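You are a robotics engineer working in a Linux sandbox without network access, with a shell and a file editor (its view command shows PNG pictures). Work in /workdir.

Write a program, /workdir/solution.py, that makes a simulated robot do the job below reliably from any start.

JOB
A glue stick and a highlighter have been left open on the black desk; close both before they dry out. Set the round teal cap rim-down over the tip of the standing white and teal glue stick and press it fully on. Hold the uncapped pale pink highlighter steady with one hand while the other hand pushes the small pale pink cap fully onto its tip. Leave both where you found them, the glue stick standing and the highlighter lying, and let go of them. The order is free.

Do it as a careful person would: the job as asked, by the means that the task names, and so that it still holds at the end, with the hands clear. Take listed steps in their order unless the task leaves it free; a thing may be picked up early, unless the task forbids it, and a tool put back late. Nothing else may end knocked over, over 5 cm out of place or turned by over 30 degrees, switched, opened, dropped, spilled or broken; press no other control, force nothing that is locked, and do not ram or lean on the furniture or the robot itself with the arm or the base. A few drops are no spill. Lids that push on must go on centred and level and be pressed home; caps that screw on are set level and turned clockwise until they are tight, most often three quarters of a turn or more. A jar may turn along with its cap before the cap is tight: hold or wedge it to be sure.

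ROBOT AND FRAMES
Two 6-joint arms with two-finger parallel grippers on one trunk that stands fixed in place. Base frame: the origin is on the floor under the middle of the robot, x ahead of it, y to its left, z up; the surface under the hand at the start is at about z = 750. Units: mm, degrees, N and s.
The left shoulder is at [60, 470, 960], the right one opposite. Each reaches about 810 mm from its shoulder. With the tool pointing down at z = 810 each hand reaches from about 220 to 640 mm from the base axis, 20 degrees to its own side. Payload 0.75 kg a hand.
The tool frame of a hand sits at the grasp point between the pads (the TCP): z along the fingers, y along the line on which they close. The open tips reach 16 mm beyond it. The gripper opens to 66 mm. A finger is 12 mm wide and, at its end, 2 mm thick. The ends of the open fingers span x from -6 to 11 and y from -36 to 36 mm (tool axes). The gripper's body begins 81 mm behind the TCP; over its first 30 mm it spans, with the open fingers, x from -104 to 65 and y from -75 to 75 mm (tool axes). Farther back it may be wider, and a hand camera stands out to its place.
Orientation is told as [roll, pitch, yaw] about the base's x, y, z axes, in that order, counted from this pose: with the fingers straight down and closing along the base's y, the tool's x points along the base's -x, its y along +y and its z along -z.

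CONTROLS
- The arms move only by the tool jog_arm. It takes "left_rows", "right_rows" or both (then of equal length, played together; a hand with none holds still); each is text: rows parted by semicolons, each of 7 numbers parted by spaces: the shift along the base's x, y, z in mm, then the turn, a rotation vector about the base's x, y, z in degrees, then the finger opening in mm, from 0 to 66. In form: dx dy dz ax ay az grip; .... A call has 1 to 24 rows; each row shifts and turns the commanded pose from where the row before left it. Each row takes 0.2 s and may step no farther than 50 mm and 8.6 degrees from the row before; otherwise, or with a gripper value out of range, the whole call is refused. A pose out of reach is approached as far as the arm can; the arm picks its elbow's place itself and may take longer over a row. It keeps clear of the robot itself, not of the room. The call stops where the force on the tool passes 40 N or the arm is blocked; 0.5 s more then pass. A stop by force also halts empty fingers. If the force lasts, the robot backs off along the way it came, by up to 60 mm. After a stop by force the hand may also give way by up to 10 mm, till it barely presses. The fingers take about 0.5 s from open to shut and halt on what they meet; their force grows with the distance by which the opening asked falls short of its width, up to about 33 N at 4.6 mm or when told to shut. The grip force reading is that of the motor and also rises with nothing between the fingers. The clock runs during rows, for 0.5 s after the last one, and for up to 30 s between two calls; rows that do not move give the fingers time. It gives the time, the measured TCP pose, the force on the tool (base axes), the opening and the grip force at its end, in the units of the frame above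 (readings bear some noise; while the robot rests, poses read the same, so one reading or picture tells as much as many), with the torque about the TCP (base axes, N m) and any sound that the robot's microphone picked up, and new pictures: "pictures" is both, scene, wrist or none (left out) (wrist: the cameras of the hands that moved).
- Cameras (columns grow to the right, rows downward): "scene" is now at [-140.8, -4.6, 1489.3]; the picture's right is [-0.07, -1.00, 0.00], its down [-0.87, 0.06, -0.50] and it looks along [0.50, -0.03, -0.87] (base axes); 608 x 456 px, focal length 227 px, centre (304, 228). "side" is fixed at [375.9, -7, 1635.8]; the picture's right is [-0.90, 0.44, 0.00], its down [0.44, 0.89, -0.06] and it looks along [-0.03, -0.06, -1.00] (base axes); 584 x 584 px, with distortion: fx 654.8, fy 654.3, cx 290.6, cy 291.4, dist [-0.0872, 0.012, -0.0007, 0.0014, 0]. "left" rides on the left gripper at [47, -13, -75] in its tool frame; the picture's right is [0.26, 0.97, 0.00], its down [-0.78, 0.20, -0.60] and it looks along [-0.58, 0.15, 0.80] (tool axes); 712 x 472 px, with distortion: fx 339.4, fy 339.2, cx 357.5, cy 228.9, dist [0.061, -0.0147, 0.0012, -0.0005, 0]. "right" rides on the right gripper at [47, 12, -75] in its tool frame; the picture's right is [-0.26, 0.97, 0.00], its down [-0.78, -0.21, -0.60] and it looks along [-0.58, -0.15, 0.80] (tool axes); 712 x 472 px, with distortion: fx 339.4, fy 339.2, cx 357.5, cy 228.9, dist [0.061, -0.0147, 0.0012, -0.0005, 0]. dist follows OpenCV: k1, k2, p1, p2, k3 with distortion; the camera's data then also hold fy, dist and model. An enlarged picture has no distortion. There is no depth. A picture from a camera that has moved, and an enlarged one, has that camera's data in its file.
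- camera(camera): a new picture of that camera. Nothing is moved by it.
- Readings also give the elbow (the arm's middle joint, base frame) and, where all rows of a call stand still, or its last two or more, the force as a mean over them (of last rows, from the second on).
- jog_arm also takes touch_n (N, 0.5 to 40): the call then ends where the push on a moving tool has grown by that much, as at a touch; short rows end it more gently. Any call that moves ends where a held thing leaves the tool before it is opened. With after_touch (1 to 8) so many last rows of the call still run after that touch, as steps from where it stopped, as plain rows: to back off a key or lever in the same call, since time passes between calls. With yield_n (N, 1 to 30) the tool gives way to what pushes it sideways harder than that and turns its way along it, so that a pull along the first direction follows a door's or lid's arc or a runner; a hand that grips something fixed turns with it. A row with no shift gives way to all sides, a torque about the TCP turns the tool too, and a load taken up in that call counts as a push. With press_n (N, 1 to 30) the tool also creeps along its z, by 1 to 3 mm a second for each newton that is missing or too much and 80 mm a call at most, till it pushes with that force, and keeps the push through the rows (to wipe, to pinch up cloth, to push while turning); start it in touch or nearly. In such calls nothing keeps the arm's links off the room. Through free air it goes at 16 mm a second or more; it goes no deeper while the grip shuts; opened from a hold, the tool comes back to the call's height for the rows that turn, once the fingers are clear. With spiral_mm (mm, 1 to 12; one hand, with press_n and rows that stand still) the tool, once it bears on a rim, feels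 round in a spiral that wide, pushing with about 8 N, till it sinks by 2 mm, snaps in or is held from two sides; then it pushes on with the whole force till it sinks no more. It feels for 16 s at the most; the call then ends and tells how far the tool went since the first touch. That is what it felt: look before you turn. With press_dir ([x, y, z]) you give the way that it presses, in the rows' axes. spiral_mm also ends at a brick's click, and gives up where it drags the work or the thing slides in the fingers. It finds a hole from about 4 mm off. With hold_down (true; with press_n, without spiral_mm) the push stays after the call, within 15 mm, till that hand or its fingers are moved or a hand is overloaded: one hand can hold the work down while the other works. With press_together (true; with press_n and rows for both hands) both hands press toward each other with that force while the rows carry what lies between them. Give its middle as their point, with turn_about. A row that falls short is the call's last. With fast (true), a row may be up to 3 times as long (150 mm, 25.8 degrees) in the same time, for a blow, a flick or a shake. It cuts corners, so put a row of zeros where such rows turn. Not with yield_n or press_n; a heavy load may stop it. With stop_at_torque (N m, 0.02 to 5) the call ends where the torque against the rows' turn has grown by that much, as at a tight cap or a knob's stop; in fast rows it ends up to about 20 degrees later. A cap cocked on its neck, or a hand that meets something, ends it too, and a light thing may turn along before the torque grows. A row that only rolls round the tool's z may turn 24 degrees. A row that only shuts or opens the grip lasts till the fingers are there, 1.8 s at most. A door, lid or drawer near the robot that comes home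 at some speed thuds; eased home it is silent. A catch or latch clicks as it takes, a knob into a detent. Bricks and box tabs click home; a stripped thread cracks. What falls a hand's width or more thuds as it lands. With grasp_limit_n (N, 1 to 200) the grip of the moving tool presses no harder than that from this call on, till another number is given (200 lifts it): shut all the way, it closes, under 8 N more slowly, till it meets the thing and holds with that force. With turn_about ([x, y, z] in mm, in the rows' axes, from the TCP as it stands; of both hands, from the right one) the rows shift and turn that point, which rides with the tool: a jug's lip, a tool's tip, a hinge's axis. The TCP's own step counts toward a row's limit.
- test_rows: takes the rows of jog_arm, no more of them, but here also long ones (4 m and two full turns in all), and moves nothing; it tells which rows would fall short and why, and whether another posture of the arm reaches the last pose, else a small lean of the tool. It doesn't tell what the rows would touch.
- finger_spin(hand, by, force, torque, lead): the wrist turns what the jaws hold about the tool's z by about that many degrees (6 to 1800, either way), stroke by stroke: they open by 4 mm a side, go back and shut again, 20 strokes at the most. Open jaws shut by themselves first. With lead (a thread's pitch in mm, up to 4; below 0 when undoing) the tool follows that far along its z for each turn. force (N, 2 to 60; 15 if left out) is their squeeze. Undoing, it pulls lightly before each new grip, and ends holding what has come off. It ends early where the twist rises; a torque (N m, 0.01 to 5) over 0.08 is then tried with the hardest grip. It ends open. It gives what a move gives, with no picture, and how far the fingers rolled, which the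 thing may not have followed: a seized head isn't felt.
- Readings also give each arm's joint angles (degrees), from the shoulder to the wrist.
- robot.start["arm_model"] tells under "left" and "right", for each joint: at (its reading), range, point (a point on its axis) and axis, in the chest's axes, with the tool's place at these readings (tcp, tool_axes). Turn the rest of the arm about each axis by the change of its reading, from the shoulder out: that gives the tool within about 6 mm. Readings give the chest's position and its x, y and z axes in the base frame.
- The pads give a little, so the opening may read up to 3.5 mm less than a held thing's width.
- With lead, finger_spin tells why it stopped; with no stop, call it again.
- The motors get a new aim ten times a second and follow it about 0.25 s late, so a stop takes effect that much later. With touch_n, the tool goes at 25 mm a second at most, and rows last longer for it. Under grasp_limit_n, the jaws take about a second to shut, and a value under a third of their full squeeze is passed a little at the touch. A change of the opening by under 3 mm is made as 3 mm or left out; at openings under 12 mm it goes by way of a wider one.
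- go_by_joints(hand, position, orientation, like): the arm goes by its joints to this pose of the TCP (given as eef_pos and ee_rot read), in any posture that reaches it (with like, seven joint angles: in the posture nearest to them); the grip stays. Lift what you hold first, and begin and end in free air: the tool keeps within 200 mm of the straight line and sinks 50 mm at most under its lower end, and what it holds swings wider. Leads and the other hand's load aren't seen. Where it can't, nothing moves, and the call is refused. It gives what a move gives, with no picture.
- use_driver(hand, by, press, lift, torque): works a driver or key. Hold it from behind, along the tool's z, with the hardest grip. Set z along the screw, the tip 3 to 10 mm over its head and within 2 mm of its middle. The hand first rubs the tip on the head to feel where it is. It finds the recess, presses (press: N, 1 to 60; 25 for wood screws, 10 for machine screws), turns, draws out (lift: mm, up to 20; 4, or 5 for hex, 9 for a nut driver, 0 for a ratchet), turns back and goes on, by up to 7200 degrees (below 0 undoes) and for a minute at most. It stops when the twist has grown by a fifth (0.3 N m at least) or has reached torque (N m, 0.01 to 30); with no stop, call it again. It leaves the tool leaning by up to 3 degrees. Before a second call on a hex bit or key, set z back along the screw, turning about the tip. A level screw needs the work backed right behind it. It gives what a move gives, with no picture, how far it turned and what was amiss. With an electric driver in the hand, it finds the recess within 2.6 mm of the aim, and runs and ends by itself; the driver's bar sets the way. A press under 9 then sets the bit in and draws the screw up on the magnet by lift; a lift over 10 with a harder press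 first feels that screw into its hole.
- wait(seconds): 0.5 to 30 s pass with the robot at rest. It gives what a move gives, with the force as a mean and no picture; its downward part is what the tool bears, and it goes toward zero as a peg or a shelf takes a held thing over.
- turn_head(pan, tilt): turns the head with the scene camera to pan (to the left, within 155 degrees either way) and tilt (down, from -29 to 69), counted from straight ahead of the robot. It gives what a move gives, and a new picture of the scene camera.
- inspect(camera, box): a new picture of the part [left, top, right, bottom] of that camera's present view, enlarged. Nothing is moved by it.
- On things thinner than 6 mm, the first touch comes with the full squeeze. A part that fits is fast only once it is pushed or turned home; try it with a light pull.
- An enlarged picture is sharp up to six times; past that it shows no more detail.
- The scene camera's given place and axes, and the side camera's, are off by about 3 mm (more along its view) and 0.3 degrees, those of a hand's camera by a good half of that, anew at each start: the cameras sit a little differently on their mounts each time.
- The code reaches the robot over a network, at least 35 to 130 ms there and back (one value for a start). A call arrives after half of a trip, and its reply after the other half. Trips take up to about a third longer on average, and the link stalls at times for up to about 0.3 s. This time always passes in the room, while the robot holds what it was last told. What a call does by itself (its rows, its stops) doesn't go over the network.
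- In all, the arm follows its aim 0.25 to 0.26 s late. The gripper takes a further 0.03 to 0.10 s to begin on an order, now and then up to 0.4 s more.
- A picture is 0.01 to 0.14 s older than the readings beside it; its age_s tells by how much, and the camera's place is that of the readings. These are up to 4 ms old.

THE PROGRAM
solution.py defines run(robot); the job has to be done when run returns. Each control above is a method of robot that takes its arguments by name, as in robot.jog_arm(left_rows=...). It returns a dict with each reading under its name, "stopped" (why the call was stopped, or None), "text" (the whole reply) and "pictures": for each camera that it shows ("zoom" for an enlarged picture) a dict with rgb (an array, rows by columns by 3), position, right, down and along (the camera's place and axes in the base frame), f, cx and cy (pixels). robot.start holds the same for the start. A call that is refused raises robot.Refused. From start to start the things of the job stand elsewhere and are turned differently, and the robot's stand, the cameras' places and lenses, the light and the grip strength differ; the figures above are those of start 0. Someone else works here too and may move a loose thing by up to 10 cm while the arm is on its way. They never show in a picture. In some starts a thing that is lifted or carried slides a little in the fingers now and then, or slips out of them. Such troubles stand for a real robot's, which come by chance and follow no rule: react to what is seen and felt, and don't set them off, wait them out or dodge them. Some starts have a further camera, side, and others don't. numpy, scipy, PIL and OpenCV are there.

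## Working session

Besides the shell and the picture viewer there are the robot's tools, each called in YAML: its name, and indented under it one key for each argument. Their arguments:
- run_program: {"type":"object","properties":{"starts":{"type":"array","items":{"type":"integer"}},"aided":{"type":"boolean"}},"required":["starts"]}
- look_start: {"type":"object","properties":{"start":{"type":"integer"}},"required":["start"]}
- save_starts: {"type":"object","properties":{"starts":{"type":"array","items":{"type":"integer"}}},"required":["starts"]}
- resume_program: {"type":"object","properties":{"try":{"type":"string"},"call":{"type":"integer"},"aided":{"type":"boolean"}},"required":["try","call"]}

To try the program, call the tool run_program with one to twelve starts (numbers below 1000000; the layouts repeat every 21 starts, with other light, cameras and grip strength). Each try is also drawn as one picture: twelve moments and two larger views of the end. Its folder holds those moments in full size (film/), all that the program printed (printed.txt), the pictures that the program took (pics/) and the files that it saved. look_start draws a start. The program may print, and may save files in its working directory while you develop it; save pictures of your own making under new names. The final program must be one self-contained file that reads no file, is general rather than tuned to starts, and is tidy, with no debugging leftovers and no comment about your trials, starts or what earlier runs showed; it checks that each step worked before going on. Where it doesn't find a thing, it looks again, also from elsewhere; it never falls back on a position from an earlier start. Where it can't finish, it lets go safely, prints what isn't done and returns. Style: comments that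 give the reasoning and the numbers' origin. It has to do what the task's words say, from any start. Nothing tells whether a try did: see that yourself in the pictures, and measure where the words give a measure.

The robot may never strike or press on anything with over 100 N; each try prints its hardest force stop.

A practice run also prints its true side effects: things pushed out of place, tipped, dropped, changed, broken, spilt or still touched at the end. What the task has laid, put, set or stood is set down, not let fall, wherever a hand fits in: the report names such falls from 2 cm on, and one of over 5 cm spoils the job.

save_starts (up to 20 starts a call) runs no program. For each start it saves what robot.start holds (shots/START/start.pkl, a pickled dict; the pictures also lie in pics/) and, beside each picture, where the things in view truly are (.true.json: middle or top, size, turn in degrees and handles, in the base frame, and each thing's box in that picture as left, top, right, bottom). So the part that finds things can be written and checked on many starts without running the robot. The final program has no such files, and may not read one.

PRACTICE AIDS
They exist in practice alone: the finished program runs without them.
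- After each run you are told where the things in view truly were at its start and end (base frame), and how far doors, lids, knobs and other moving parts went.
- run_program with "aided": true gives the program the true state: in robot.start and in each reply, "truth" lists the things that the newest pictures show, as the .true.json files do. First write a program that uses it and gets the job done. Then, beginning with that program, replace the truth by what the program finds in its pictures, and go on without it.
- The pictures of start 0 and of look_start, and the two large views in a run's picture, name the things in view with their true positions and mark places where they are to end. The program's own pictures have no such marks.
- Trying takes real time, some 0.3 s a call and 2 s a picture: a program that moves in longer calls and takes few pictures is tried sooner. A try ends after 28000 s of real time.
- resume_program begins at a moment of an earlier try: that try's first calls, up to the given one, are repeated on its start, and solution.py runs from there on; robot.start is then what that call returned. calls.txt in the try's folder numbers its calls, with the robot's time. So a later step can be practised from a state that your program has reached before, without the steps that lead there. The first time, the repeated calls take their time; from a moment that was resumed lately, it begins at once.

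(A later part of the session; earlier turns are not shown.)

```bash
cd /workdir && cat src/10_geom.py src/20_vision.py
```

```text
import contextlib
import itertools

import cv2
import numpy as np
from scipy.ndimage import map_coordinates
from scipy.spatial import ConvexHull
from scipy.spatial.transform import Rotation

UP = np.array([0.0, 0.0, 1.0])
TOOL_DOWN = np.diag([-1.0, 1.0, -1.0])   # the tool's axes at roll, pitch, yaw = 0


# ---------------------------------------------------------------- poses (4 x 4, mm, degrees)

def rot(vector):
    return Rotation.from_rotvec(vector, degrees=True).as_matrix()


def rotvec(matrix):
    return Rotation.from_matrix(matrix).as_rotvec(degrees=True)


def pose(position=(0, 0, 0), axes=np.eye(3)):
    T = np.eye(4)
    T[:3, :3], T[:3, 3] = axes, position
    return T


def inv(T):
    return pose(-T[:3, :3].T @ T[:3, 3], T[:3, :3].T)


def apply(T, points):
    return np.asarray(points, float) @ T[:3, :3].T + T[:3, 3]


def nudge(T, shift=(0, 0, 0), turn=(0, 0, 0), about=None):
    """T turned about a point (its own origin by default) and shifted, in the outer axes."""
    about = T[:3, 3] if about is None else about
    R = rot(turn)
    return pose(R @ (T[:3, 3] - about) + about + shift, R @ T[:3, :3])


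def between(A, B):
    """The shift and the turn that take pose A to pose B."""
    return B[:3, 3] - A[:3, 3], rotvec(B[:3, :3] @ A[:3, :3].T)


def unit(v):
    return np.asarray(v, float) / np.linalg.norm(v)


def swing(a, b):
    """The least turn that takes direction a to direction b."""
    axis = np.cross(a, b)
    size = np.linalg.norm(axis)
    return axis / max(size, 1e-9) * np.degrees(np.arctan2(size, np.dot(a, b)))


def angle(a, b):
    return np.degrees(np.arctan2(np.linalg.norm(np.cross(a, b)), np.dot(a, b)))


def heading(v):
    return np.degrees(np.arctan2(v[1], v[0]))


def leaning(azimuth, tilt):
    """Tool axes with the fingers leaning from straight down toward an azimuth, closing level."""
    return rot([0, 0, azimuth]) @ rot([0, -tilt, 0]) @ TOOL_DOWN


# ---------------------------------------------------------------- the shapes of the four things

def rod(width, z0, z1, bevel0=0.0, bevel1=0.0):
    """Corners of a bevelled cylinder along z."""
    a = np.linspace(0, 2 * np.pi, 72, endpoint=False)
    r = width / 2
    rings = [(r - bevel0, z0), (r, z0 + bevel0), (r, z1 - bevel1), (r - bevel1, z1)]
    return np.vstack([np.c_[k * np.cos(a), k * np.sin(a), np.full(len(a), z)] for k, z in rings])


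def bar(wx, wy, z0, z1, radius):
    """Corners of a box along z with rounded edges."""
    ball = np.array([unit(v) for v in itertools.product(range(4), repeat=3) if max(v) == 3])
    corner = ball * radius + np.array([wx, wy, z1 - z0]) / 2 - radius
    return np.vstack([corner * s for s in itertools.product((-1, 1), repeat=3)]) + [0, 0, (z0 + z1) / 2]


def box(xs, ys, zs):
    return np.array(list(itertools.product(xs, ys, zs)), float)


class Shape:
    """Convex, coloured parts stacked along z."""

    def __init__(self, parts, is_round):
        self.parts, self.is_round = parts, is_round
        corners = np.vstack([v for _, v in parts])
        self.z0, self.z1 = corners[:, 2].min(), corners[:, 2].max()
        self.radius = corners[:, 1].max()
        self.middle = np.array([0, 0, (self.z0 + self.z1) / 2])
        self.bounds = box((-self.radius, self.radius), (-self.radius, self.radius), (self.z0, self.z1))


# Sizes in mm, measured on the parts. Each has z toward its closed end or tip. The origin is a
# cap's rim, the glue stick's foot, and the highlighter's shoulder, where its cap comes to sit.
STICK_SHOULDER = 61.8
STICK_BODY = [("white", rod(25.15, 0, 15.8, 0.3, 0.3)), ("teal", rod(23.9, 15.8, 19.8)),
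              ("white", rod(24.65, 19.8, 59.8)), ("teal", rod(24.3, 59.8, STICK_SHOULDER, 0, 0.6))]
STICK = Shape(STICK_BODY + [("teal", rod(19.0, STICK_SHOULDER, 76.4, 0, 0.6)),
                            ("white", rod(16.1, 76.4, 82.0, 0, 0.35))], True)
TEAL_CAP = Shape([("teal", rod(25.27, 0, 35, 0.1, 1.1))], True)
PEN_BODY = [("pink", bar(12, 12, -129, 0, 1.3))]
PEN = Shape(PEN_BODY + [("pink", rod(7.0, 0, 13.9, 0, 0.4)), ("pink", bar(2, 4, 13.9, 22, 0.3))], False)
PINK_CAP = Shape([("pink", bar(12, 12, 0, 35.7, 1.3))], False)
CLOSED_STICK = Shape(STICK_BODY + [("teal", TEAL_CAP.parts[0][1] + STICK_SHOULDER * UP)], True)
CLOSED_PEN = Shape([("pink", bar(12, 12, -129, 35.7, 1.3))], False)


# ---------------------------------------------------------------- fitting a shape to a picture

def ramp(x, low, high):
    return np.clip((x - low) / (high - low), 0, 1)


def sample(image, at):
    return map_coordinates(image, at.T[::-1], order=0).T


class View:
    """An enlarged picture (these have no distortion) and how teal, pink or white each pixel is."""

    def __init__(self, picture):
        self.rgb = picture["rgb"].astype(np.float32)
        self.size = np.array(self.rgb.shape[1::-1])
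        self.f = picture["f"]
        self.centre = np.array([picture["cx"], picture["cy"]]) - 0.5
        self.T = camera_pose(picture)
        smooth = cv2.GaussianBlur(self.rgb, (0, 0), 0.8)
        self.light, peak = smooth.min(2), smooth.max(2)
        self.dark = max(10.0, min(80.0, np.percentile(self.light, 30)))      # the desk's level
        # The black desk and hands take a tint from the light, the camera and what lies near them.
        # It is taken out of the dark pixels only: the bright pink is too pale to bear that.
        tint = np.median(smooth[peak <= np.percentile(peak, 25)], 0) + 3
        tint = np.clip(tint / tint.mean() - 1, -0.12, 0.12)
        shade = 1 - ramp(peak, 1.3 * self.dark + 5, 2 * self.dark + 15)
        r, g, b = (smooth / (1 + tint * shade[..., None])).transpose(2, 0, 1)
        teal = ramp((np.minimum(g, b) - r) / (np.maximum(g, b) + 15), 0.08, 0.2)
        # Beige has red over green too, but also green over blue; lit pink may burn out to white.
        pink = np.maximum(ramp(r - g - 0.6 * np.maximum(g - b, 0), 4 + 0.015 * r, 10 + 0.035 * r), ramp(r, 240, 250))
        white = ramp(self.light, 1.2 * self.dark + 8, 1.7 * self.dark + 20) * (1 - teal)
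        self.colour = {"teal": teal, "pink": pink, "white": white}

    def pixels(self, points):
        return points[..., :2] / points[..., 2:] * self.f + self.centre

    def ray(self, pixel):
        return unit(np.r_[(pixel - self.centre) / self.f, 1])


def camera_pose(picture):
    axes = np.array([picture["right"], picture["down"], picture["along"]]).T
    return pose(picture["position"], Rotation.from_matrix(axes).as_matrix())


def hidden(points, solids):
    """Which points (camera frame) lie in or behind one of these convex solids (lists of planes)."""
    out = np.zeros(len(points), bool)
    for planes in solids:
        rate = points @ planes[:, :3].T
        t = -planes[:, 3] / np.where(abs(rate) < 1e-9, 1e-9, rate)
        enter = np.where(rate < 0, t, 0).max(1)
        leave = np.where(rate >= 0, t, 1).min(1)
        out |= np.maximum(enter, 0) < np.minimum(leave, 1)
    return out


class Outline:
    """Points, `step` pixels apart, where a shape at pose C (camera frame) shows an edge."""

    def __init__(self, view, shape, C, solids, step):
        hulls = []
        for _, corners in shape.parts:
            # A long part may pass beside the lens: cut it off 20 mm in front of it.
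            corners = corners.copy()
            short = np.clip(20 - apply(C, corners)[:, 2], 0, None)
            corners[:, 2] += short / (C[2, 2] if abs(C[2, 2]) > 0.05 else 1)
            u = view.pixels(apply(C, corners))
            ring = cv2.convexHull(u.astype(np.float32), returnPoints=False)[:, 0]
            ring = np.r_[ring, ring[0]]
            edge = np.diff(u[ring], axis=0)
            length = np.linalg.norm(edge, axis=1) + 1e-9
            hulls.append((corners[ring], u[ring], np.c_[edge[:, 1], -edge[:, 0]] / length[:, None], length))

        def depth(k, at):
            _, u, normal, length = hulls[k]
            return ((u[:-1] * normal).sum(1) - at @ normal.T)[:, length > 1e-3].min(1)

        # Of stacked parts, the one nearer to the lens along the axis hides the other.
        eye = inv(C)[2, 3]
        away = [max(v[:, 2].min() - eye, eye - v[:, 2].max(), 0) for _, v in shape.parts]
        found = []
        for k, (colour, _) in enumerate(shape.parts):
            corners, _, normal, length = hulls[k]
            run = np.r_[0, np.cumsum(length)]
            t = np.arange(step / 2, min(run[-1], 20000), step)
            i = np.searchsorted(run, t) - 1
            z = apply(C, corners)[:, 2]
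            w = (t - run[i]) / length[i]
            w = (w * z[i] / (w * z[i] + (1 - w) * z[i + 1]))[:, None]
            X, n = corners[i] * (1 - w) + corners[i + 1] * w, normal[i]
            if shape.is_round and len(hulls) == 1 and 0 < unit(inv(C)[:3, 3] - [0, 0, shape.z1])[2] < 0.42:
                # Gloss pales an end face seen at under 25 degrees: use its near edge, not its far one.
                X[X[:, 2] > shape.z1 - 0.01, :2] *= -1
            at = view.pixels(apply(C, X))
            keep = ((at > -view.size / 3) & (at < view.size * 4 / 3)).all(1) & ~hidden(apply(C, X), solids)
            beyond = np.full(len(at), "", "U5")
            for j in sorted(set(range(len(hulls))) - {k}, key=lambda j: -away[j]):
                if away[j] < away[k]:
                    keep &= (depth(j, at) < -1.5) & (depth(j, at + 3 * n) < 0)
                else:
                    beyond[depth(j, at + 2 * n) > 0] = shape.parts[j][0]
            keep &= beyond != colour
            # Teal is the surest colour, so an edge between white and teal counts as the teal's.
            flip = beyond == "teal"
            found.append((X[keep], np.where(flip[:, None], -n, n)[keep], np.where(flip, "teal", colour)[keep]))
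        self.points, self.normals, self.colours = (np.concatenate(v) for v in zip(*found))


def find_edges(view, line, C, reach):
    """For each outline point the nearest good edge along its normal: pixel, in view, found."""
    n, rows = line.normals, np.arange(len(line.points))
    at = view.pixels(apply(C, line.points))
    s = np.arange(-reach - 7, reach + 8.0)
    across = np.c_[-n[:, 1], n[:, 0]][:, None, None] * np.array([-1.5, 0, 1.5])[:, None]
    grid = (at[:, None] + s[:, None] * n[:, None])[:, :, None] + across
    in_view = ((grid >= 0) & (grid <= view.size - 1)).all((1, 2, 3))

    def profile(image):
        return map_coordinates(image, [grid[..., 1], grid[..., 0]], order=1).mean(2)

    own = np.zeros(grid.shape[:2])
    for colour in set(line.colours):
        own += profile(view.colour[colour]) * (line.colours == colour)[:, None]
    # Gloss greys a part's very edge, so its colour only vouches for an edge; the slope places it.
    inner = np.max([np.roll(own, k, 1) for k in range(2, 7)], 0)
    outer = np.mean([np.roll(own, -k, 1) for k in range(2, 5)], 0)
    rgb = np.stack([profile(view.rgb[..., c]) for c in range(3)], -1)
    step = np.roll(rgb, 1, 1) - np.roll(rgb, -1, 1)
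    slope = np.linalg.norm(step, axis=2)
    peak = (slope >= np.roll(slope, 1, 1)) & (slope >= np.roll(slope, -1, 1)) & (abs(s) <= reach)
    score = peak * slope / (slope + 25) * inner * (1 - 0.75 * outer)
    best = np.maximum(np.argmax(score * np.exp(-0.5 * (s / (1.2 * reach)) ** 2), 1), 2)
    near = best[:, None] + np.arange(-2, 3)
    weight = (step[rows[:, None], near] * step[rows, best][:, None]).sum(-1)
    weight = np.clip(weight - 0.4 * weight[:, 2:3], 0, None)
    offset = (weight * s[near]).sum(1) / (weight.sum(1) + 1e-9)
    return at + offset[:, None] * n, in_view, in_view & (score[rows, best] > 0.1)


class Fit:
    """A shape's pose C in the camera frame, and the share of its outline that was found.

    `cov` is what the picture alone leaves open, and `rest` the step by which it would go on.
    """

    def __init__(self, C, share=0.0, cov=None, rest=None):
        self.C, self.share, self.cov, self.rest = C, share, cov, rest


def refine(view, shape, C, solids, guess, trust, reaches):
    """Robust least squares on the edges within these reaches (mm), held to a guess by `trust`."""
    for mm in reaches:
        distance = apply(C, shape.middle)[2]
        if distance < 25:
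            return Fit(C)
        reach = int(np.clip(mm * view.f / distance, 3, 60))
        line = Outline(view, shape, C, solids, np.clip(view.f / distance * 0.6, 2, 5))
        if len(line.points) < 12:
            return Fit(C)
        at, in_view, found = find_edges(view, line, C, reach)
        if found.sum() < 12:
            return Fit(C)
        X, n, at = line.points[found], line.normals[found], at[found]
        scale = max(0.7, reach / 3)
        for _ in range(5):
            P = apply(C, X)
            miss = ((view.pixels(P) - at) * n).sum(1)
            pull = np.c_[n, -(n * P[:, :2]).sum(1) / P[:, 2]] * view.f / P[:, 2:]
            J = np.c_[pull, np.radians(np.cross(P - C[:3, 3], pull))]
            # Neighbouring points share their errors, so each counts as twice the scale off.
            w = 1 / (1 + (miss / scale) ** 2) ** 2 / (2 * scale) ** 2
            known = J.T @ (J * w[:, None])
            d = -np.linalg.solve(known + trust, J.T @ (w * miss) + trust @ np.r_[between(guess, C)])
            C = nudge(C, d[:3], d[3:])
    if in_view.sum() < 25:      # too little of it is in view to vouch for it
        return Fit(C)
    cov = np.linalg.inv(known + 1e-4 * np.eye(6))
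    rest = -cov @ J.T @ (w * miss) - d
    if shape.is_round:
        cov[3:, 3:] += 1e4 * np.outer(C[:3, 2], C[:3, 2])
    return Fit(C, (1 / (1 + (miss / 1.3) ** 2)).sum() / in_view.sum(), cov, rest)


def slide(view, shape, C, solids, reach, spins):
    """The pose, shifted by up to `reach` pixels and spun in the picture, whose outline fits best."""
    middle = apply(C, shape.middle)
    gap = max(1.5, 1.5 * view.f / max(middle[2], 50))
    steps = np.arange(-reach, reach + 1, max(1, gap / 1.2, reach / 40))
    shifts = np.stack(np.meshgrid(steps, steps), -1).reshape(-1, 2)
    soft = {c: cv2.GaussianBlur(view.colour[c], (0, 0), gap / 1.5) for c, _ in shape.parts}
    best, best_pose = 0, C
    for spin in spins:
        B = nudge(C, turn=unit(middle) * spin, about=middle)
        line = Outline(view, shape, B, solids, max(3, 1.5 * gap))
        if not len(line.points):
            continue
        at = view.pixels(apply(B, line.points))
        total = np.zeros(len(shifts))
        for colour in set(line.colours):
            mine = line.colours == colour
            inner, outer = (map_coordinates(soft[colour], (at[mine] + k * gap * line.normals[mine]
                                                           + shifts[:, None]).T[::-1], order=0, cval=np.nan)
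                            for k in (-1, 1))
            # A point without an edge costs, or a bar would slide along to bring more of it in view.
            total += np.nansum(inner - outer - 0.3, 0)
        if total.max() > best:
            anchor = np.clip(at, 0, view.size).mean(0)
            turn = swing(view.ray(anchor), view.ray(anchor + shifts[np.argmax(total)]))
            best, best_pose = total.max(), pose(axes=rot(turn)) @ B
    return best_pose


def locate(view, shape, guess, spread, solids):
    """Fits a shape to a picture, from a guess at its pose whose covariance is `spread`."""
    trust = np.linalg.inv(4 * spread + np.eye(6))
    mm, degrees = (np.sqrt(np.linalg.eigvalsh(M)[-1]) for M in (spread[:3, :3], spread[3:5, 3:5]))
    fine = (1.5, 1, 0.6, 0.4, 0.4)
    fits = [refine(view, shape, guess, solids, guess, trust, fine)]
    if fits[0].share < 0.9:
        reach = min((3 * mm + 2) / max(apply(guess, shape.middle)[2], 50), 0.35) * view.f
        C = slide(view, shape, guess, solids, reach, min(degrees + 2, 6) * np.array([0, -1, 1, -2, 2]))
        fits.append(refine(view, shape, C, solids, guess, trust, (4, 4, 2.5) * int(mm > 2) + fine))
    best = max(fits, key=lambda fit: fit.share)
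    if not shape.is_round and 0.3 < best.share < 0.95:
        # A square bar has nearly the same outline when rolled a little, or when shifted till the
        # near edge of its end face passes for the far one: try both, either way.
        for change in (-10 * best.C[:3, 2], 10 * best.C[:3, 2]):
            fits.append(refine(view, shape, nudge(best.C, turn=change), solids, guess, trust, fine))
            if mm > 5:
                fits.append(refine(view, shape, nudge(best.C, change), solids, guess, trust, (4, 4, 2.5) + fine))
    return max(fits, key=lambda fit: fit.share)


def search(view, shape, poses, spots, solids):
    """The likeliest of these poses, moved to any of these spots: those with the shape's colours
    inside their outline and not outside it, where the dark desk should be."""
    to_camera = inv(view.T)
    dark = 1 - ramp(view.rgb.max(2), 1.5 * view.dark + 15, 2.2 * view.dark + 30)
    likely = np.max([view.colour[colour] for colour, _ in shape.parts], 0) > 0.4
    if not shape.is_round:      # there is much pink paper about, but not with the desk close by
        likely &= cv2.blur(dark, (41, 41)) > 0.15
    middles = apply(to_camera, spots + apply(poses[0], shape.middle))
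    spots = spots[sample(likely, view.pixels(middles)) & (middles[:, 2] > 50) & ~hidden(middles, solids)]
    scores = np.zeros((len(poses), len(spots)))
    tiles = spots // 150      # within such a tile a thing is seen from much the same side
    for tile in np.unique(tiles, axis=0):
        here = (tiles == tile).all(1)
        for score, T in zip(scores, poses):
            C = to_camera @ nudge(T, spots[here].mean(0))
            gap = 3 * view.f / apply(C, shape.middle)[2]      # 3 mm, in pixels
            edge = Outline(view, shape, C, [], 2 * gap)
            at = view.pixels(apply(to_camera, spots[here, None] + apply(T, edge.points)))
            for colour in set(edge.colours):
                mine, image = edge.colours == colour, view.colour[colour]
                inner, outer = (at[:, mine] + k * gap * edge.normals[mine] for k in (-1, 1))
                fit = sample(image, inner) * (1 - sample(image, outer)) * (0.25 + 0.75 * sample(dark, outer))
                score[here] += fit.sum(1) / len(mine)
    best = []
    while len(best) < 3 and scores.max(initial=0) > 0.3:
        k, spot = np.unravel_index(scores.argmax(), scores.shape)
        best.append(nudge(poses[k], spots[spot]))
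        scores[:, np.linalg.norm(spots - spots[spot], axis=1) < 20] = 0
    return best


def shows_hole(view, shape, C, z):
    """Whether a round cap's end at z is open: part of a bore is under half as bright as its rim."""
    ring, light = rod(2 * shape.radius, z, z), view.rgb.sum(2)
    *disc, rim = (sample(light, view.pixels(apply(C, ring * [k, k, 1]))) for k in (0.15, 0.3, 0.45, 0.6, 0.86))
    return np.percentile(disc, 10) < 0.55 * np.median(rim)
```

```bash
cd /workdir && cat src/30_arm.py src/40_world.py
```

```text
# ---------------------------------------------------------------- one arm

JOINTS = [0, 1, 3, 4, 5, 6]      # the readings list a seventh joint that these arms lack
ELBOW, WRIST_BEND = 2, 4
# How far each joint may truly stand from its reading, in degrees; the wrist is the loosest.
OFFSET_SPREAD = np.array([2.0, 1.5, 1.5, 4.0, 3.0, 4.0])
# Degrees by which a joint's aim must lead it before friction lets it follow (measured; taken a
# little short, so that a move falls short rather than overshoots).
PLAY = np.array([0.18, 1.1, 0.22, 0.12, 0.2, 0.08])
MOST_SAG = 22.0, 4.0      # mm and degrees: twice what a free hand comes to rest from its aim
STIFFNESS = np.array([3.3, 3.3, 3.3, 0.9, 0.9, 0.6])      # N m a degree, from pressing on the desk
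# The hand behind its fingers, measured in pictures of it: rail, two camera mounts and wrist.
HAND = [box((-24, 24), (-75, 75), (-112, -74)), box((20, 68), (-28, 28), (-112, -66)),
        box((-108, -20), (-25, 25), (-142, -90)), box((-35, 35), (-35, 35), (-235, -112))]


class Trouble(Exception):
    """Something is not as planned: the hands let go safely, and the step begins anew."""


def line(A, B, mm=30.0, degrees=6.0):
    """Poses after A along the straight way to B, at most so far apart."""
    shift, turn = between(A, B)
    n = int(max(1, np.ceil(np.linalg.norm(shift) / mm), np.ceil(np.linalg.norm(turn) / degrees)))
    return [nudge(A, shift * k / n, turn * k / n) for k in range(1, n + 1)]


def fingers(gap):
    """The corners of the two toed-in fingers in the tool's frame, measured in its pictures."""
    y = gap / 2
    one = np.vstack([box((-1, 7), (y, y + 2), (16,)), box((-6, 12), (y + 0.6, y + 6), (0,)),
                     box((-24, 30), (y + 6, y + 30), (-60,))])
    return [one, one * [1, -1, 1]]


class Arm:
    """An arm's kinematics and moves. Its joints truly stand `offset` from what the motors read."""

    def __init__(self, robot, hand):
        self.robot, self.hand = robot, hand
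        model, chest = robot.start["arm_model"][hand], np.array(robot.start["chest position"])
        self.rest, self.range, self.points, self.axes = (
            np.array(model[key], float)[JOINTS] for key in ("at", "range", "point", "axis"))
        self.points += chest
        self.shoulder = self.points[1]
        self.axes /= np.linalg.norm(self.axes, axis=1)[:, None]
        self.rest_pose = pose(model["tcp"] + chest, Rotation.from_matrix(np.transpose(model["tool_axes"])).as_matrix())
        self.offset, self.play = np.zeros(6), np.zeros(6)
        self.load, self.heard_snap = None, False
        self.failed_at = []      # postures to shun: what failed there may well fail there again
        self.read(robot.start)
        self.aim, self.opening = self.reading, 66.0
        self.sag = np.zeros((2, 3))      # the shift and turn from where the tool rests to its aim, play apart
        self.lens = robot.start["pictures"][hand]
        self.mount = inv(self.reading) @ camera_pose(self.lens)

    def forward(self, q):
        """The tool's pose, and its shift and turn for each degree of each joint."""
        T, axes, points = np.eye(4), [], []
        for R, axis, point in zip(rot(self.axes * (q - self.rest)[:, None]), self.axes, self.points):
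            axes.append(T[:3, :3] @ axis)
            points.append(apply(T, point))
            T = T @ pose(point - R @ point, R)
        T = T @ self.rest_pose
        return T, np.c_[np.radians(np.cross(axes, T[:3, 3] - points)), axes].T

    def solve(self, T, q):
        """The joint angles near q that come closest to a pose, and by how much they miss it."""
        weight = np.repeat([1.0, 3.0], 3)
        for _ in range(25):
            at, J = self.forward(q)
            miss, J = np.r_[between(at, T)] * weight, J * weight[:, None]
            step = np.linalg.solve(J.T @ J + 0.01 * np.eye(6), J.T @ miss)
            if abs(step).max() < 1e-3:
                break
            q = q + step * min(1, 25 / abs(step).max())
            q[ELBOW] = max(q[ELBOW], 5)
        return q, np.linalg.norm(miss)

    def leeway(self, q):
        """By how many degrees a posture is surely within the joints' ranges, and its elbow bent past 30."""
        return min((np.minimum(q - self.range[:, 0], self.range[:, 1] - q) - 3 * OFFSET_SPREAD).min(), q[ELBOW] - 30)

    def postures(self, T):
        """The joint angles that reach a pose, with the wrist bent either way."""
        way = heading(T[:3, 3] - self.shoulder) * self.axes[0, 2]
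        q, miss = self.solve(T, np.array([way, 35, 85, 0, 50 if T[2, 2] < -0.5 else -50, 0]))
        flipped = q * [1, 1, 1, 1, -1, 1] + [0, 0, 0, 180, 0, 180]
        return [(p + 180) % 360 - 180 for p in (q, flipped) if miss < 0.5]

    def way(self, a, b, count):
        """Postures from a to b: the tool goes straight, the wrist's joints evenly, so that they cannot whirl."""
        for q, point in zip(np.linspace(a, b, count), np.linspace(*(self.forward(p)[0][:3, 3] for p in (a, b)), count)):
            for _ in range(4):
                T, J = self.forward(q)
                q[:3] += np.clip(np.linalg.solve(J[:3, :3], point - T[:3, 3]), -15, 15)
            yield q

    @property
    def T(self):
        """Where the tool truly is, as far as is known."""
        return self.forward(self.q + self.offset)[0]

    def read(self, reply):
        def get(name):
            return np.array(reply[f"{self.hand}_{name}"], float)

        axes = Rotation.from_euler("xyz", get("ee_rot"), degrees=True).as_matrix() @ TOOL_DOWN
        self.reading = pose(get("eef_pos"), axes)
        self.q = self.solve(self.reading, get("joint angles")[JOINTS])[0]
        self.force, self.gap, self.reply = get("contact_force"), float(get("finger_gap")), reply

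    def check(self, reply):
        """Takes in the reply to a move, which must have run to its end with the load still held."""
        self.read(reply)
        self.heard_snap |= "snap" in str(reply.get("heard"))
        stop = reply["stopped"] or ("out of reach" in reply["text"] and "its aim was out of reach")
        if stop:      # that takes the aim back to where the tool is
            self.aim, self.play, self.sag = self.reading, np.zeros(6), np.zeros((2, 3))
        if self.load and self.gap < self.load.shape.radius:
            lost, self.load = self.load, None
            lost.place, lost.holder, lost.dropped = None, None, True
            raise Trouble(f"the {lost.name} slipped out of the {self.hand} hand")
        if stop:
            raise Trouble(f"the {self.hand} arm was stopped: {stop}")

    def learn_sag(self):
        """Takes how far the tool rests from its aim for sag, but only so far: it may rest on something."""
        sag = np.array(between(self.forward(self.q + self.play)[0], self.aim))
        self.sag = sag / np.maximum(1, np.linalg.norm(sag, axis=1) / MOST_SAG)[:, None]

    def jog(self, aims):
        """Plays rows through these aims."""
        aims = [T for A, B in zip([self.aim] + aims, aims) for T in line(A, B, 49, 8.4)]
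        for k in range(0, len(aims), 24):
            rows = []
            for aim in aims[k:k + 24]:
                rows.append(" ".join(f"{v:.3f}" for v in np.r_[between(self.aim, aim) + (self.opening,)]))
                self.aim = aim
            self.check(self.robot.jog_arm(**{f"{self.hand}_rows": ";".join(rows)}))

    def follow(self, path, push=(0, 0, 0)):
        """Goes through true poses; each joint's aim leads by its play, and so as to push (N)."""
        q, play, aims = self.q, self.play, []
        for T in path:
            step = self.solve(T, q + self.offset)[0] - self.offset - q
            q, play = q + step, np.clip(play + 6 * step, -PLAY, PLAY)
            lead = np.degrees(push @ self.forward(q)[1][:3]) / 1000 / STIFFNESS
            aims.append(nudge(self.forward(q + play + lead)[0], *self.sag))
        self.jog(aims)
        self.play = np.clip(play + q - self.q, -PLAY, PLAY)

    def go(self, T, within=3.0, mm=30.0, tries=4):
        """Moves straight through free air, and again till the tool is within so many mm."""
        for _ in range(tries):
            self.follow(line(self.T, T, mm))
            shift, turn = between(self.T, T)
            if np.linalg.norm(shift) > MOST_SAG[0] + 5:
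                raise Trouble(f"the {self.hand} hand is held up on its way")
            self.learn_sag()
            # Height is the coarsest of an arm's moves, and matters least.
            if np.linalg.norm(np.r_[shift * [1, 1, 0.5], turn * 0.5]) < within:
                break

    def swing_to(self, goal):
        """Goes to these true joint angles along `way`, by the joints, some 35 degrees at a time."""
        start = self.q + self.offset
        for q in np.array(list(self.way(start, goal, 2 + int(abs(goal - start).max() / 35))))[1:] - self.offset:
            aim = nudge(self.forward(q)[0], *self.sag)
            angles = Rotation.from_matrix(aim[:3, :3] @ TOOL_DOWN).as_euler("xyz", degrees=True)
            try:
                reply = self.robot.go_by_joints(hand=self.hand, position=aim[:3, 3].tolist(),
                                                orientation=angles.tolist(), like=np.insert(q, 2, 0).tolist())
            except self.robot.Refused:      # its search is not sure to find this posture: lead it there
                self.follow([self.forward(p + self.offset)[0] for p in np.linspace(self.q, q, 10)[1:]])
            else:
                self.aim, self.play = aim, np.clip(q - self.q, -PLAY, PLAY)
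                self.check(reply)
        if abs(self.q + self.offset - goal).max() > 15:
            raise Trouble(f"the {self.hand} arm did not get where it was sent")
        self.learn_sag()

    def grip(self, opening):
        self.opening = opening
        self.jog([self.aim])


# ---------------------------------------------------------------- where hands and things truly are

DESK = 750.0
PLATE = box((-100, 150), (-600, 600), (870, 890))      # the arms' own base plate, measured in pictures
SLIP = np.array([4, 0.3, 4, 1, 3, 1])      # between the pads a thing can only slide, and turn about y


def carry(arm_to_point):
    """What a shift and turn at one point come to at another point of the same body."""
    A = np.eye(6)
    A[:3, 3:] = np.radians(np.cross(np.eye(3), arm_to_point)).T
    return A


def both(R):
    return np.kron(np.eye(2), R)


class Thing:
    """A shape with its pose in the room, or, while a hand has it, in that hand's frame.

    `holds` are where along its axis it may be gripped, and `seat` where a cap's rim comes to sit on it.
    """

    def __init__(self, name, shape, holds, seat=None):
        self.name, self.shape, self.holds, self.seat = name, shape, holds, seat
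        self.opening = 2 * shape.radius + 20
        self.slot, self.place, self.holder, self.taken = None, None, None, None
        self.dropped = False      # it slipped out, and has not been set down since
        self.fallen = False       # a cap that has fallen over, whose two ends may be mistaken

    @property
    def T(self):
        return self.holder.T @ self.place if self.holder else self.place

    def turned_over(self, T):
        return T @ pose(2 * self.shape.middle, rot([180, 0, 0]))


class World:
    """A Kalman filter on the arms' offsets, the head camera's error and the things' poses."""

    def __init__(self, robot):
        self.robot = robot
        self.arms = {hand: Arm(robot, hand) for hand in ("left", "right")}
        slots = [slice(k, k + 6) for k in range(0, 42, 6)]
        self.slot = dict(zip(("left", "right", "scene"), slots))
        # Caps are held well above their rims; the highlighter, for its cap, just behind its shoulder.
        self.stick, self.pen = Thing("glue stick", STICK, [45], STICK_SHOULDER), Thing("highlighter", PEN, [-20, -60, -100], 0)
        self.teal_cap, self.pink_cap = Thing("teal cap", TEAL_CAP, [22]), Thing("pink cap", PINK_CAP, [24])
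        self.things = [self.stick, self.pen, self.teal_cap, self.pink_cap]
        for thing, slot in zip(self.things, slots[3:]):
            thing.slot = slot
        self.P = np.diag(np.r_[OFFSET_SPREAD, OFFSET_SPREAD, 3, 3, 3, 0.3, 0.3, 0.3, np.ones(24)] ** 2)
        self.head_error, self.head_lens = np.zeros(6), robot.start["pictures"]["scene"]
        self.seen_at = {hand: arm.q for hand, arm in self.arms.items()}
        self.caps, self.view = {self.stick: self.teal_cap, self.pen: self.pink_cap}, None

    def put(self, thing, T, spread):
        """Starts anew on a thing's pose in the room."""
        thing.place, thing.holder = T, None
        self.P[thing.slot], self.P[:, thing.slot] = 0, 0
        self.loosen(thing, spread)

    def loosen(self, thing, spread):
        self.P[thing.slot, thing.slot] += np.diag(np.square(spread, dtype=float))

    def doubt_arm(self, arm):
        slot = self.slot[arm.hand]
        self.P[slot, slot] += np.diag(OFFSET_SPREAD ** 2)

    def change_frame(self, thing, holder):
        """Hands a thing over from the room to a hand, or back (holder None)."""
        arm, T = holder or thing.holder, thing.T
        self.drift(arm)
        F = np.eye(42)
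        F[thing.slot] = self.thing_rows(thing)
        if holder:
            F[thing.slot] = both(arm.T[:3, :3].T) @ (F[thing.slot] - self.camera_rows(arm.hand, T[:3, 3]))
        self.P = F @ self.P @ F.T
        thing.place, thing.holder = inv(arm.T) @ T if holder else T, holder
        arm.load = thing if holder else None

    def drift(self, arm):
        """Posture and slack change the offsets a little with every move."""
        moved = abs(arm.q - self.seen_at[arm.hand])
        spread = OFFSET_SPREAD * min(moved.max() / 120, 0.8) + np.minimum(0.3 * moved, 0.08) + 0.02
        slot = self.slot[arm.hand]
        self.P[slot, slot] += np.diag(spread ** 2)
        self.seen_at[arm.hand] = arm.q

    def camera(self, name):
        if name == "scene":
            return nudge(camera_pose(self.head_lens), self.head_error[:3], self.head_error[3:])
        return self.arms[name].T @ self.arms[name].mount

    def camera_rows(self, name, point):
        """How the filter's errors move a point that rides with a camera."""
        rows = np.zeros((6, 42))
        if name == "scene":
            T, J = self.camera(name), np.eye(6)
        else:
            T, J = self.arms[name].forward(self.arms[name].q + self.arms[name].offset)
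        rows[:, self.slot[name]] = carry(point - T[:3, 3]) @ J
        return rows

    def thing_rows(self, thing):
        """How the filter's errors move a thing."""
        rows = self.camera_rows(thing.holder.hand, thing.T[:3, 3]) if thing.holder else np.zeros((6, 42))
        rows[:, thing.slot] = both(thing.holder.T[:3, :3]) if thing.holder else np.eye(6)
        return rows

    def update(self, H, miss, noise, gate):
        """Takes in a measurement, unless it lies more than `gate` standard deviations off."""
        S = H @ self.P @ H.T + noise
        if miss @ np.linalg.solve(S, miss) > gate ** 2:
            return False
        gain = self.P @ H.T @ np.linalg.inv(S)
        self.P -= gain @ S @ gain.T
        self.P = (self.P + self.P.T) / 2
        x = gain @ miss
        self.head_error += x[self.slot["scene"]]
        for hand, arm in self.arms.items():
            arm.offset = arm.offset + x[self.slot[hand]]
        for thing in self.things:
            if thing.place is not None:
                thing.place = nudge(thing.place, *x[thing.slot].reshape(2, 3))
        return True

    def doubt(self, name, thing):
        """How uncertain a thing's middle and its turn are as seen from a camera: mm, degrees."""
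        middle = apply(thing.T, thing.shape.middle)
        H = carry(middle - thing.T[:3, 3]) @ self.thing_rows(thing) - self.camera_rows(name, middle)
        S = H @ self.P @ H.T
        across = np.eye(3) - np.outer(thing.T[:3, 2], thing.T[:3, 2]) * thing.shape.is_round
        return np.sqrt([np.linalg.eigvalsh(M)[-1] for M in (S[:3, :3], across @ S[3:, 3:] @ across)])

    def picture(self, name, points, margin):
        """An enlarged picture of these points of the room, with a margin in mm."""
        lens = self.head_lens if name == "scene" else self.arms[name].lens
        size = np.array(lens["rgb"].shape[1::-1])
        p = apply(inv(self.camera(name)), points)
        depth = np.maximum(p[:, 2:], 30)
        u = np.clip(p[:, :2] / depth, -1.3, 1.3)
        u *= 1 + lens.get("dist", [0])[0] * (u ** 2).sum(1, keepdims=True)
        u, room = u * lens["f"] + [lens["cx"], lens["cy"]], margin / depth * lens["f"]
        low, high = np.clip((u - room).min(0), 0, size), np.clip((u + room).max(0), 0, size)
        half = size * np.clip(((high - low) / size).max(), 1 / 6, 1) / 2     # sharp up to six times
        middle = np.clip((low + high) / 2, half, size - half)
        corners = [int(v) for v in np.r_[middle - half, middle + half]]
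        view = View(self.robot.inspect(camera=name, box=corners)["pictures"]["zoom"])
        if name != "scene":      # the arm may have crept since its last reading
            arm = self.arms[name]
            arm.q = arm.solve(view.T @ inv(arm.mount), arm.q)[0]
        return view

    def solids(self, name, thing):
        """What may hide a thing from a camera: the hands, the other things, the base plate."""
        to_camera = inv(self.camera(name))
        bodies = [apply(arm.T, finger) for arm in self.arms.values() for finger in fingers(arm.gap + 1)]
        bodies += [apply(arm.T, piece) for arm in self.arms.values() if arm.hand != name for piece in HAND]
        bodies += [apply(other.T, corners) for other in self.things if other is not thing and other.place is not None
                   for _, corners in other.shape.parts]
        return [ConvexHull(apply(to_camera, corners)).equations for corners in bodies + [PLATE]]

    def fit(self, name, view, thing):
        """Looks for a thing in a picture, about where it is expected. Returns the fit, and what `take_in` needs."""
        camera = self.camera(name)
        guess = inv(camera) @ thing.T
        H = both(camera[:3, :3].T) @ (self.thing_rows(thing) - self.camera_rows(name, thing.T[:3, 3]))
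        return locate(view, thing.shape, guess, H @ self.P @ H.T, self.solids(name, thing)), guess, H

    def fit_at(self, name, view, thing, place):
        """The fit that comes of expecting a thing at another place."""
        was, thing.place = thing.place, place
        fit = self.fit(name, view, thing)[0]
        thing.place = was
        return fit

    def take_in(self, fit, guess, H):
        miss = np.r_[between(guess, fit.C)]
        # Beyond the fit's own scatter: 0.4 % of the distance from the shapes' sizes, and a part
        # of the miss, since the filter takes turns to be small.
        extra = np.repeat([0.1, 0.3] + 0.04 * np.linalg.norm(miss.reshape(2, 3), axis=1), 3)
        noise = fit.cov + np.diag(extra ** 2)
        noise[:3, :3] += np.outer(fit.C[:3, 3], fit.C[:3, 3]) * 0.004 ** 2
        return self.update(H, miss + fit.rest, noise, gate=6)

    def measure(self, name, view, thing, least):
        """Takes in where a picture shows a thing, if at least this share of its outline is found."""
        fit, *rest = self.fit(name, view, thing)
        if fit.share >= max(least, 0.7 if thing.holder else 0) and self.take_in(fit, *rest):
            return True
        if not thing.holder:
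            return False
        # It may have slid in the fingers, a little or a lot. But their shade, too, spoils an outline:
        # another place has to fit clearly better.
        before, bar = self.P.copy(), max(0.6, fit.share + 0.15 if fit.share < 0.7 else 0)
        for spread in (SLIP, SLIP * [1, 1, 1, 1, 5, 1]):
            self.loosen(thing, spread)
            slid = self.fit(name, view, thing)
            if slid[0].share >= bar and self.take_in(*slid):
                return True
        self.P = before
        return fit.share >= least and self.take_in(fit, *rest)

    def look(self, name, things, points=None, least=0.45):
        """One picture of some things (or of given points on them); returns those that were found."""
        latest = max((arm.reply for arm in self.arms.values()), key=lambda reply: reply["clock"])
        for arm in self.arms.values():
            arm.read(latest)
            self.drift(arm)
        if points is None:
            points = np.vstack([apply(thing.T, thing.shape.bounds) for thing in things])
        self.view = self.picture(name, points, 5 + 2.5 * max(self.doubt(name, thing)[0] for thing in things))
        return [thing for thing in things if self.measure(name, self.view, thing, least)]
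```

```bash
cd /workdir && cat src/50_plan.py src/55_desk.py
```

```text
# ---------------------------------------------------------------- choosing grasps and ways

SAFE = 35.0      # mm of room before a hand has seen its work: 5 degrees on the joints come to that
PLATE_EDGE = box([PLATE[-1, 0] + 10], range(-400, 401, 25), [PLATE[-1, 2]])
NO_PLAN = np.inf, None


def skin(shape, T):
    """Points, some 6 mm apart, on the sides of a thing at pose T."""
    a = np.arange(16) * np.pi / 8
    ring = np.c_[np.cos(a), np.sin(a), 0 * a]
    ring *= shape.radius / (1 if shape.is_round else abs(ring).max(1, keepdims=True))
    return apply(T, np.vstack([ring + UP * z for z in np.linspace(shape.z0, shape.z1, int(shape.z1 - shape.z0) // 6)]))


def backed(T, mm):
    return nudge(T, -mm * T[:3, 2])


class Bulk:
    """The convex pieces of a hand with its fingers so far apart, and of what it holds."""

    def __init__(self, gap, shape=None, *places):
        pieces = HAND + fingers(gap) + [apply(place, shape.bounds) for place in places]
        self.corners, self.pieces = np.vstack(pieces), pieces
        self.planes = [ConvexHull(piece).equations for piece in pieces]

    def room(self, T, others, working=True):
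        """The least distance to these points, the plate and the desk, which fingers at work may touch."""
        x, _, z = apply(T, self.corners[:8 * len(HAND)] if working else self.corners).T
        least = np.minimum(z - DESK, np.maximum(x - PLATE[-1, 0], z - PLATE[-1, 2])).min()
        p = apply(inv(T), np.vstack([others, PLATE_EDGE]))
        return min((p @ e[:, :3].T + e[:, 3]).max(1).min(initial=least) for e in self.planes)

    def skin(self, T):
        """Points, some 20 mm apart, on the lines between each piece's corners."""
        points = np.vstack([np.linspace(piece[:, None], piece, 9).reshape(-1, 3) for piece in self.pieces])
        return apply(T, points[np.unique(points // 20, axis=0, return_index=True)[1]])


def strain(arm, q):
    """How ill a posture suits fine work. Friction swamps a stretched arm; a straight wrist whirls."""
    if arm.leeway(q) < 0:
        return np.inf
    stretched, straight = max(0, 65 - q[ELBOW]) / 10, max(0, 25 - abs(q[WRIST_BEND])) / 8
    cramped = max(0, 5 - arm.leeway(q)) / 2
    failures = sum(abs(q - posture).max() < 25 for posture in arm.failed_at)
    return stretched ** 2 + straight ** 2 + cramped ** 2 + (q[3] / 70) ** 2 + (q[5] / 150) ** 2 + 2 * failures


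def rate(arm, first, last, bulk, others):
    """The cost of working straight from one pose to another, and the posture to begin in."""
    room = min(bulk.room(T, others) for T in line(first, last, 20))
    best = NO_PLAN
    for q in arm.postures(last) if room > 3 else []:
        begin, miss = arm.solve(first, q)
        cost = strain(arm, q) + strain(arm, begin) / 3 + abs(q - begin).max() / 40 + (max(0, 30 - room) / 8) ** 2
        if miss < 0.5 and cost < best[0]:
            best = cost, begin
    return best


def cheapest(plans, what):
    """Of (cost, ...) tuples the one that costs least, without its cost."""
    best = min(plans, key=lambda plan: plan[0], default=NO_PLAN)
    if best[0] == np.inf:
        raise Trouble(f"there is no safe way to {what}")
    return best[1:]


def best_few(plans, count):
    return sorted((plan for plan in plans if plan[0] < np.inf), key=lambda plan: plan[0])[:count]


def spins(shape):
    """The turns about its axis after which a thing looks the same."""
    return [pose(axes=rot(UP * k)) for k in range(0, 360, 15 if shape.is_round else 90)]


def resting(shape, tilt, toward, spot=(0, 0, 0)):
    """A thing on the desk with its middle over a spot, its axis tilted from upright toward a heading."""
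    R = rot(UP * toward) @ rot([0, tilt, 0])
    return pose(spot - R @ shape.middle * [1, 1, 0] + UP * (DESK - (shape.bounds @ R[2]).min()), R)


def spun(shape, targets):
    return [(cost, T @ spin) for cost, T in targets for spin in spins(shape)]


def nearby(shape, T):
    """(cost, pose) for a thing at T, or up to 20 mm and 10 degrees from it."""
    shifts = [shift for shift in box(*[range(-20, 21, 10)] * 2, (0,)) if np.linalg.norm(shift) <= 20]
    return [(np.linalg.norm(shift) / 3 + abs(turn) / 3, nudge(T, shift, turn * UP, apply(T, shape.middle)))
            for shift in shifts for turn in (0, -10, 10)]


def grasp(hold, lean):
    """The tool's pose in a thing's frame, gripping it at z = `hold` and `lean` degrees off its axis.

    With a lean over 0 the camera is on the side of the rim or the tail, where it sees the cap go on.
    """
    R = leaning(0, lean)
    return pose(UP * hold - R @ [3, 0, 5], R)      # the pads' middle, 11 mm from the tips


def best_pick(arm, thing, T, grasp, others):
    """The best turn of a grasp about a thing at T: cost, grasp, first posture, how far back that is."""
    bulk, best = Bulk(thing.opening), (np.inf, None, None, None)
    for G in (spin @ grasp for spin in spins(thing.shape)):
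        steep = -(T @ G)[2, 2]
        short = DESK + 2 - apply(T @ G, np.vstack(fingers(thing.opening)))[:, 2].min()
        if steep > 0.55 and short < 8 * steep:      # the fingers may stay a little short, to clear the desk
            G = backed(G, max(short, 0) / steep)
            far = next((mm for mm in (100, 130, 160) if bulk.room(backed(T @ G, mm), others) > SAFE), 190)
            cost, q = rate(arm, backed(T @ G, far), T @ G, bulk, others)
            if cost < best[0]:
                best = cost, G, q, far
    return best


def over(base, seat, place, height, back=0.0):
    """The tool's pose that has a cap's rim so high over its seat, and so far back from it."""
    T = base @ nudge(seat, UP * height) @ inv(place)
    return nudge(T, -back * unit(T[:3, 2] * [1, 1, 0]))


def best_mate(arm, cap, place, base, T, others, seats=None):
    """Of the ways to bring a cap onto a base at pose T the best: cost, first posture, seat."""
    bulk, tip = Bulk(cap.opening, cap.shape, place), base.shape.z1 - base.seat
    seats = [nudge(spin, UP * base.seat) for spin in seats or spins(cap.shape)]
    return min(((*rate(arm, over(T, seat, place, tip + 25, 75), over(T, seat, place, 0), bulk, others), seat)
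                for seat in seats), key=lambda option: option[0])


def best_set_down(arm, thing, place, targets, others, most=np.inf):
    """Of these (cost, pose) targets the best to set a thing down at: cost, first posture, pose."""
    bulk, best = Bulk(thing.opening, thing.shape, place), (np.inf, None, None)
    for extra, T in best_few(targets, len(targets)):
        goal = T @ inv(place)
        # Askew, one finger would meet the desk first; and no hand reaches up from under it.
        if extra < min(best[0], most) and abs(goal[2, 1]) < 0.3 and goal[2, 2] < 0.2:
            cost, q = rate(arm, nudge(goal, 40 * UP), goal, bulk, others)
            if cost + extra < best[0]:
                best = cost + extra, q, T
    return best


# ---------------------------------------------------------------- finding the things on the desk

AREA = box((190, 700), (-330, 260), (DESK,))      # the part of the desk that either hand can reach


def grid(mm):
    low, high = AREA.min(0), AREA.max(0)
    return box(np.arange(low[0], high[0], mm), np.arange(low[1], high[1], mm), (0,))


class Desk(World):
    """Searches the desk, and remembers where each thing was found."""

    def __init__(self, robot):
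        super().__init__(robot)
        self.home, self.overview = {}, None

    def overlaps(self, thing):
        """Whether a thing, as it was found, would lie inside another: then it is a piece of that one."""
        for other in self.things:
            if other is not thing and other.place is not None:
                x, y, z = apply(inv(other.T) @ thing.T, thing.shape.middle)
                if np.hypot(x, y) < other.shape.radius and other.shape.z0 - 10 < z < other.shape.z1 + 10:
                    return True
        return False

    def find(self, camera, view, thing, spots, fallen=False):
        """Searches a wide picture for a thing, and checks what looks like it in an enlarged one."""
        shape = thing.shape
        if shape is CLOSED_PEN:      # its ends look alike: it points much as it did
            poses = [resting(shape, 90, heading(self.home[thing][:3, 2]) + k) for k in range(-90, 90, 5)]
        elif fallen or shape is PEN:
            poses = [resting(shape, 90, k) for k in range(0, 360, 15 if fallen else 5)]
        else:
            poses = [resting(shape, 0, k) for k in range(0, 1 if shape.is_round else 90, 15)]
        # Bits of pink paper can show over four fifths of a lying pink cap's outline.
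        least = 0.88 if fallen and shape is PINK_CAP else 0.7
        for T in search(view, shape, poses, spots, self.solids(camera, thing)):
            self.put(thing, T, [4, 4, 0.3, 0.1, 0.1, 10])
            if shape is PEN:      # all of it but its thin tip fits either way round
                close = self.picture(camera, apply(T, shape.bounds), 30)
                thing.place = max(T, thing.turned_over(T), key=lambda T: self.fit_at(camera, close, thing, T).share)
            if self.look(camera, [thing], least=least) and not self.overlaps(thing):
                if not (thing.taken or fallen):
                    self.home[thing] = thing.T
                return True
        thing.place = None
        return False

    def survey(self, things):
        """Finds these things anew: with the head's camera, and what that misses with the hands'."""
        before = {thing: thing.place for thing in things}
        for thing in things:
            thing.place = None
        self.head_lens = self.robot.turn_head(pan=0, tilt=52)["pictures"]["scene"]
        view = self.picture("scene", AREA, 0)
        self.overview = self.overview or view      # taken with the hands aside
        for camera in ("scene", "left", "right"):
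            if camera != "scene" and any(thing.place is None for thing in things):
                for thing in self.things:      # those that are found show how this hand truly stands
                    if thing.place is not None:
                        self.look(camera, [thing])
                view = self.picture(camera, AREA, 0)
            for thing in things:
                if thing.place is None and not self.find(camera, view, thing, grid(3)) and thing is not self.pen:
                    self.find(camera, view, thing, grid(3), fallen=True)
        for cap in self.caps.values():
            if cap in things and cap.place is not None:
                self.tell_ends(cap, before[cap])

    def tell_ends(self, cap, before):
        """A cap's outline is the same either way round. If it is as it was left, so are its ends.

        Of a fallen cap, the teal one shows its bore. The pink one shows none: it has to be tried.
        """
        along = 0 if before is None else cap.T[:3, 2] @ before[:3, 2]
        wrong = along < -0.7
        cap.fallen |= abs(along) < 0.7 and bool(cap.taken or cap.T[2, 2] < 0.5)
        for camera in self.slot if cap.fallen and cap is self.teal_cap else ():
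            facing = unit(self.camera(camera)[:3, 3] - cap.T[:3, 3]) @ cap.T[:3, 2]
            if abs(facing) > 0.25 and all(self.look(camera, [cap]) for _ in range(2)):
                C, z = inv(self.camera(camera)) @ cap.T, cap.shape.z1 * (facing > 0)
                if not hidden(apply(C, [UP * z]), self.solids(camera, cap)).any():
                    wrong = shows_hole(self.view, cap.shape, C, z) == (facing > 0)
                    break
        if wrong:
            cap.place = cap.turned_over(cap.place)

    def watch(self):
        """Checks that nothing was moved. A hand's camera could not tell that from its own error."""
        for thing in self.things:
            if thing.place is not None and not thing.holder and not self.look("scene", [thing], least=0.6):
                was, P, spots = thing.T, self.P.copy(), grid(3)
                near = np.linalg.norm((spots - apply(was, thing.shape.middle))[:, :2], axis=1) < 120
                found = self.find("scene", self.picture("scene", AREA, 0), thing, spots[near])
                if found and np.linalg.norm(apply(thing.T - was, thing.shape.middle)) > 10:
                    raise Trouble(f"the {thing.name} has been moved")
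                thing.place, self.P = was, P      # an arm hides it

    def bare_spots(self):
        """Places with the desk in sight for 60 mm all round, and what each costs.

        In shadow the floor looks like the desk, so they keep near the line of the things' own places.
        """
        spots, view = grid(35), self.overview
        homes = np.array([apply(T, thing.shape.middle) * [1, 1, 0] for thing, T in self.home.items()])
        across = np.cross(UP, np.linalg.svd(homes - homes.mean(0))[2][0])
        aside = abs((spots - homes.mean(0)) @ across)
        near = (aside < 75) & (np.linalg.norm(spots[:, None] - homes, axis=2).min(1) < 140)
        to_camera = inv(view.T)
        around = apply(to_camera, spots[:, None] + box(*[range(-60, 61, 8)] * 2, (DESK,)))
        dark = sample(view.light < 1.5 * view.dark, view.pixels(around)).mean(1) > 0.8
        plate = hidden(apply(to_camera, spots + DESK * UP), [ConvexHull(apply(to_camera, PLATE)).equations])
        good = near & dark & ~plate
        return list(zip((aside[good] / 50) ** 2, spots[good]))
```

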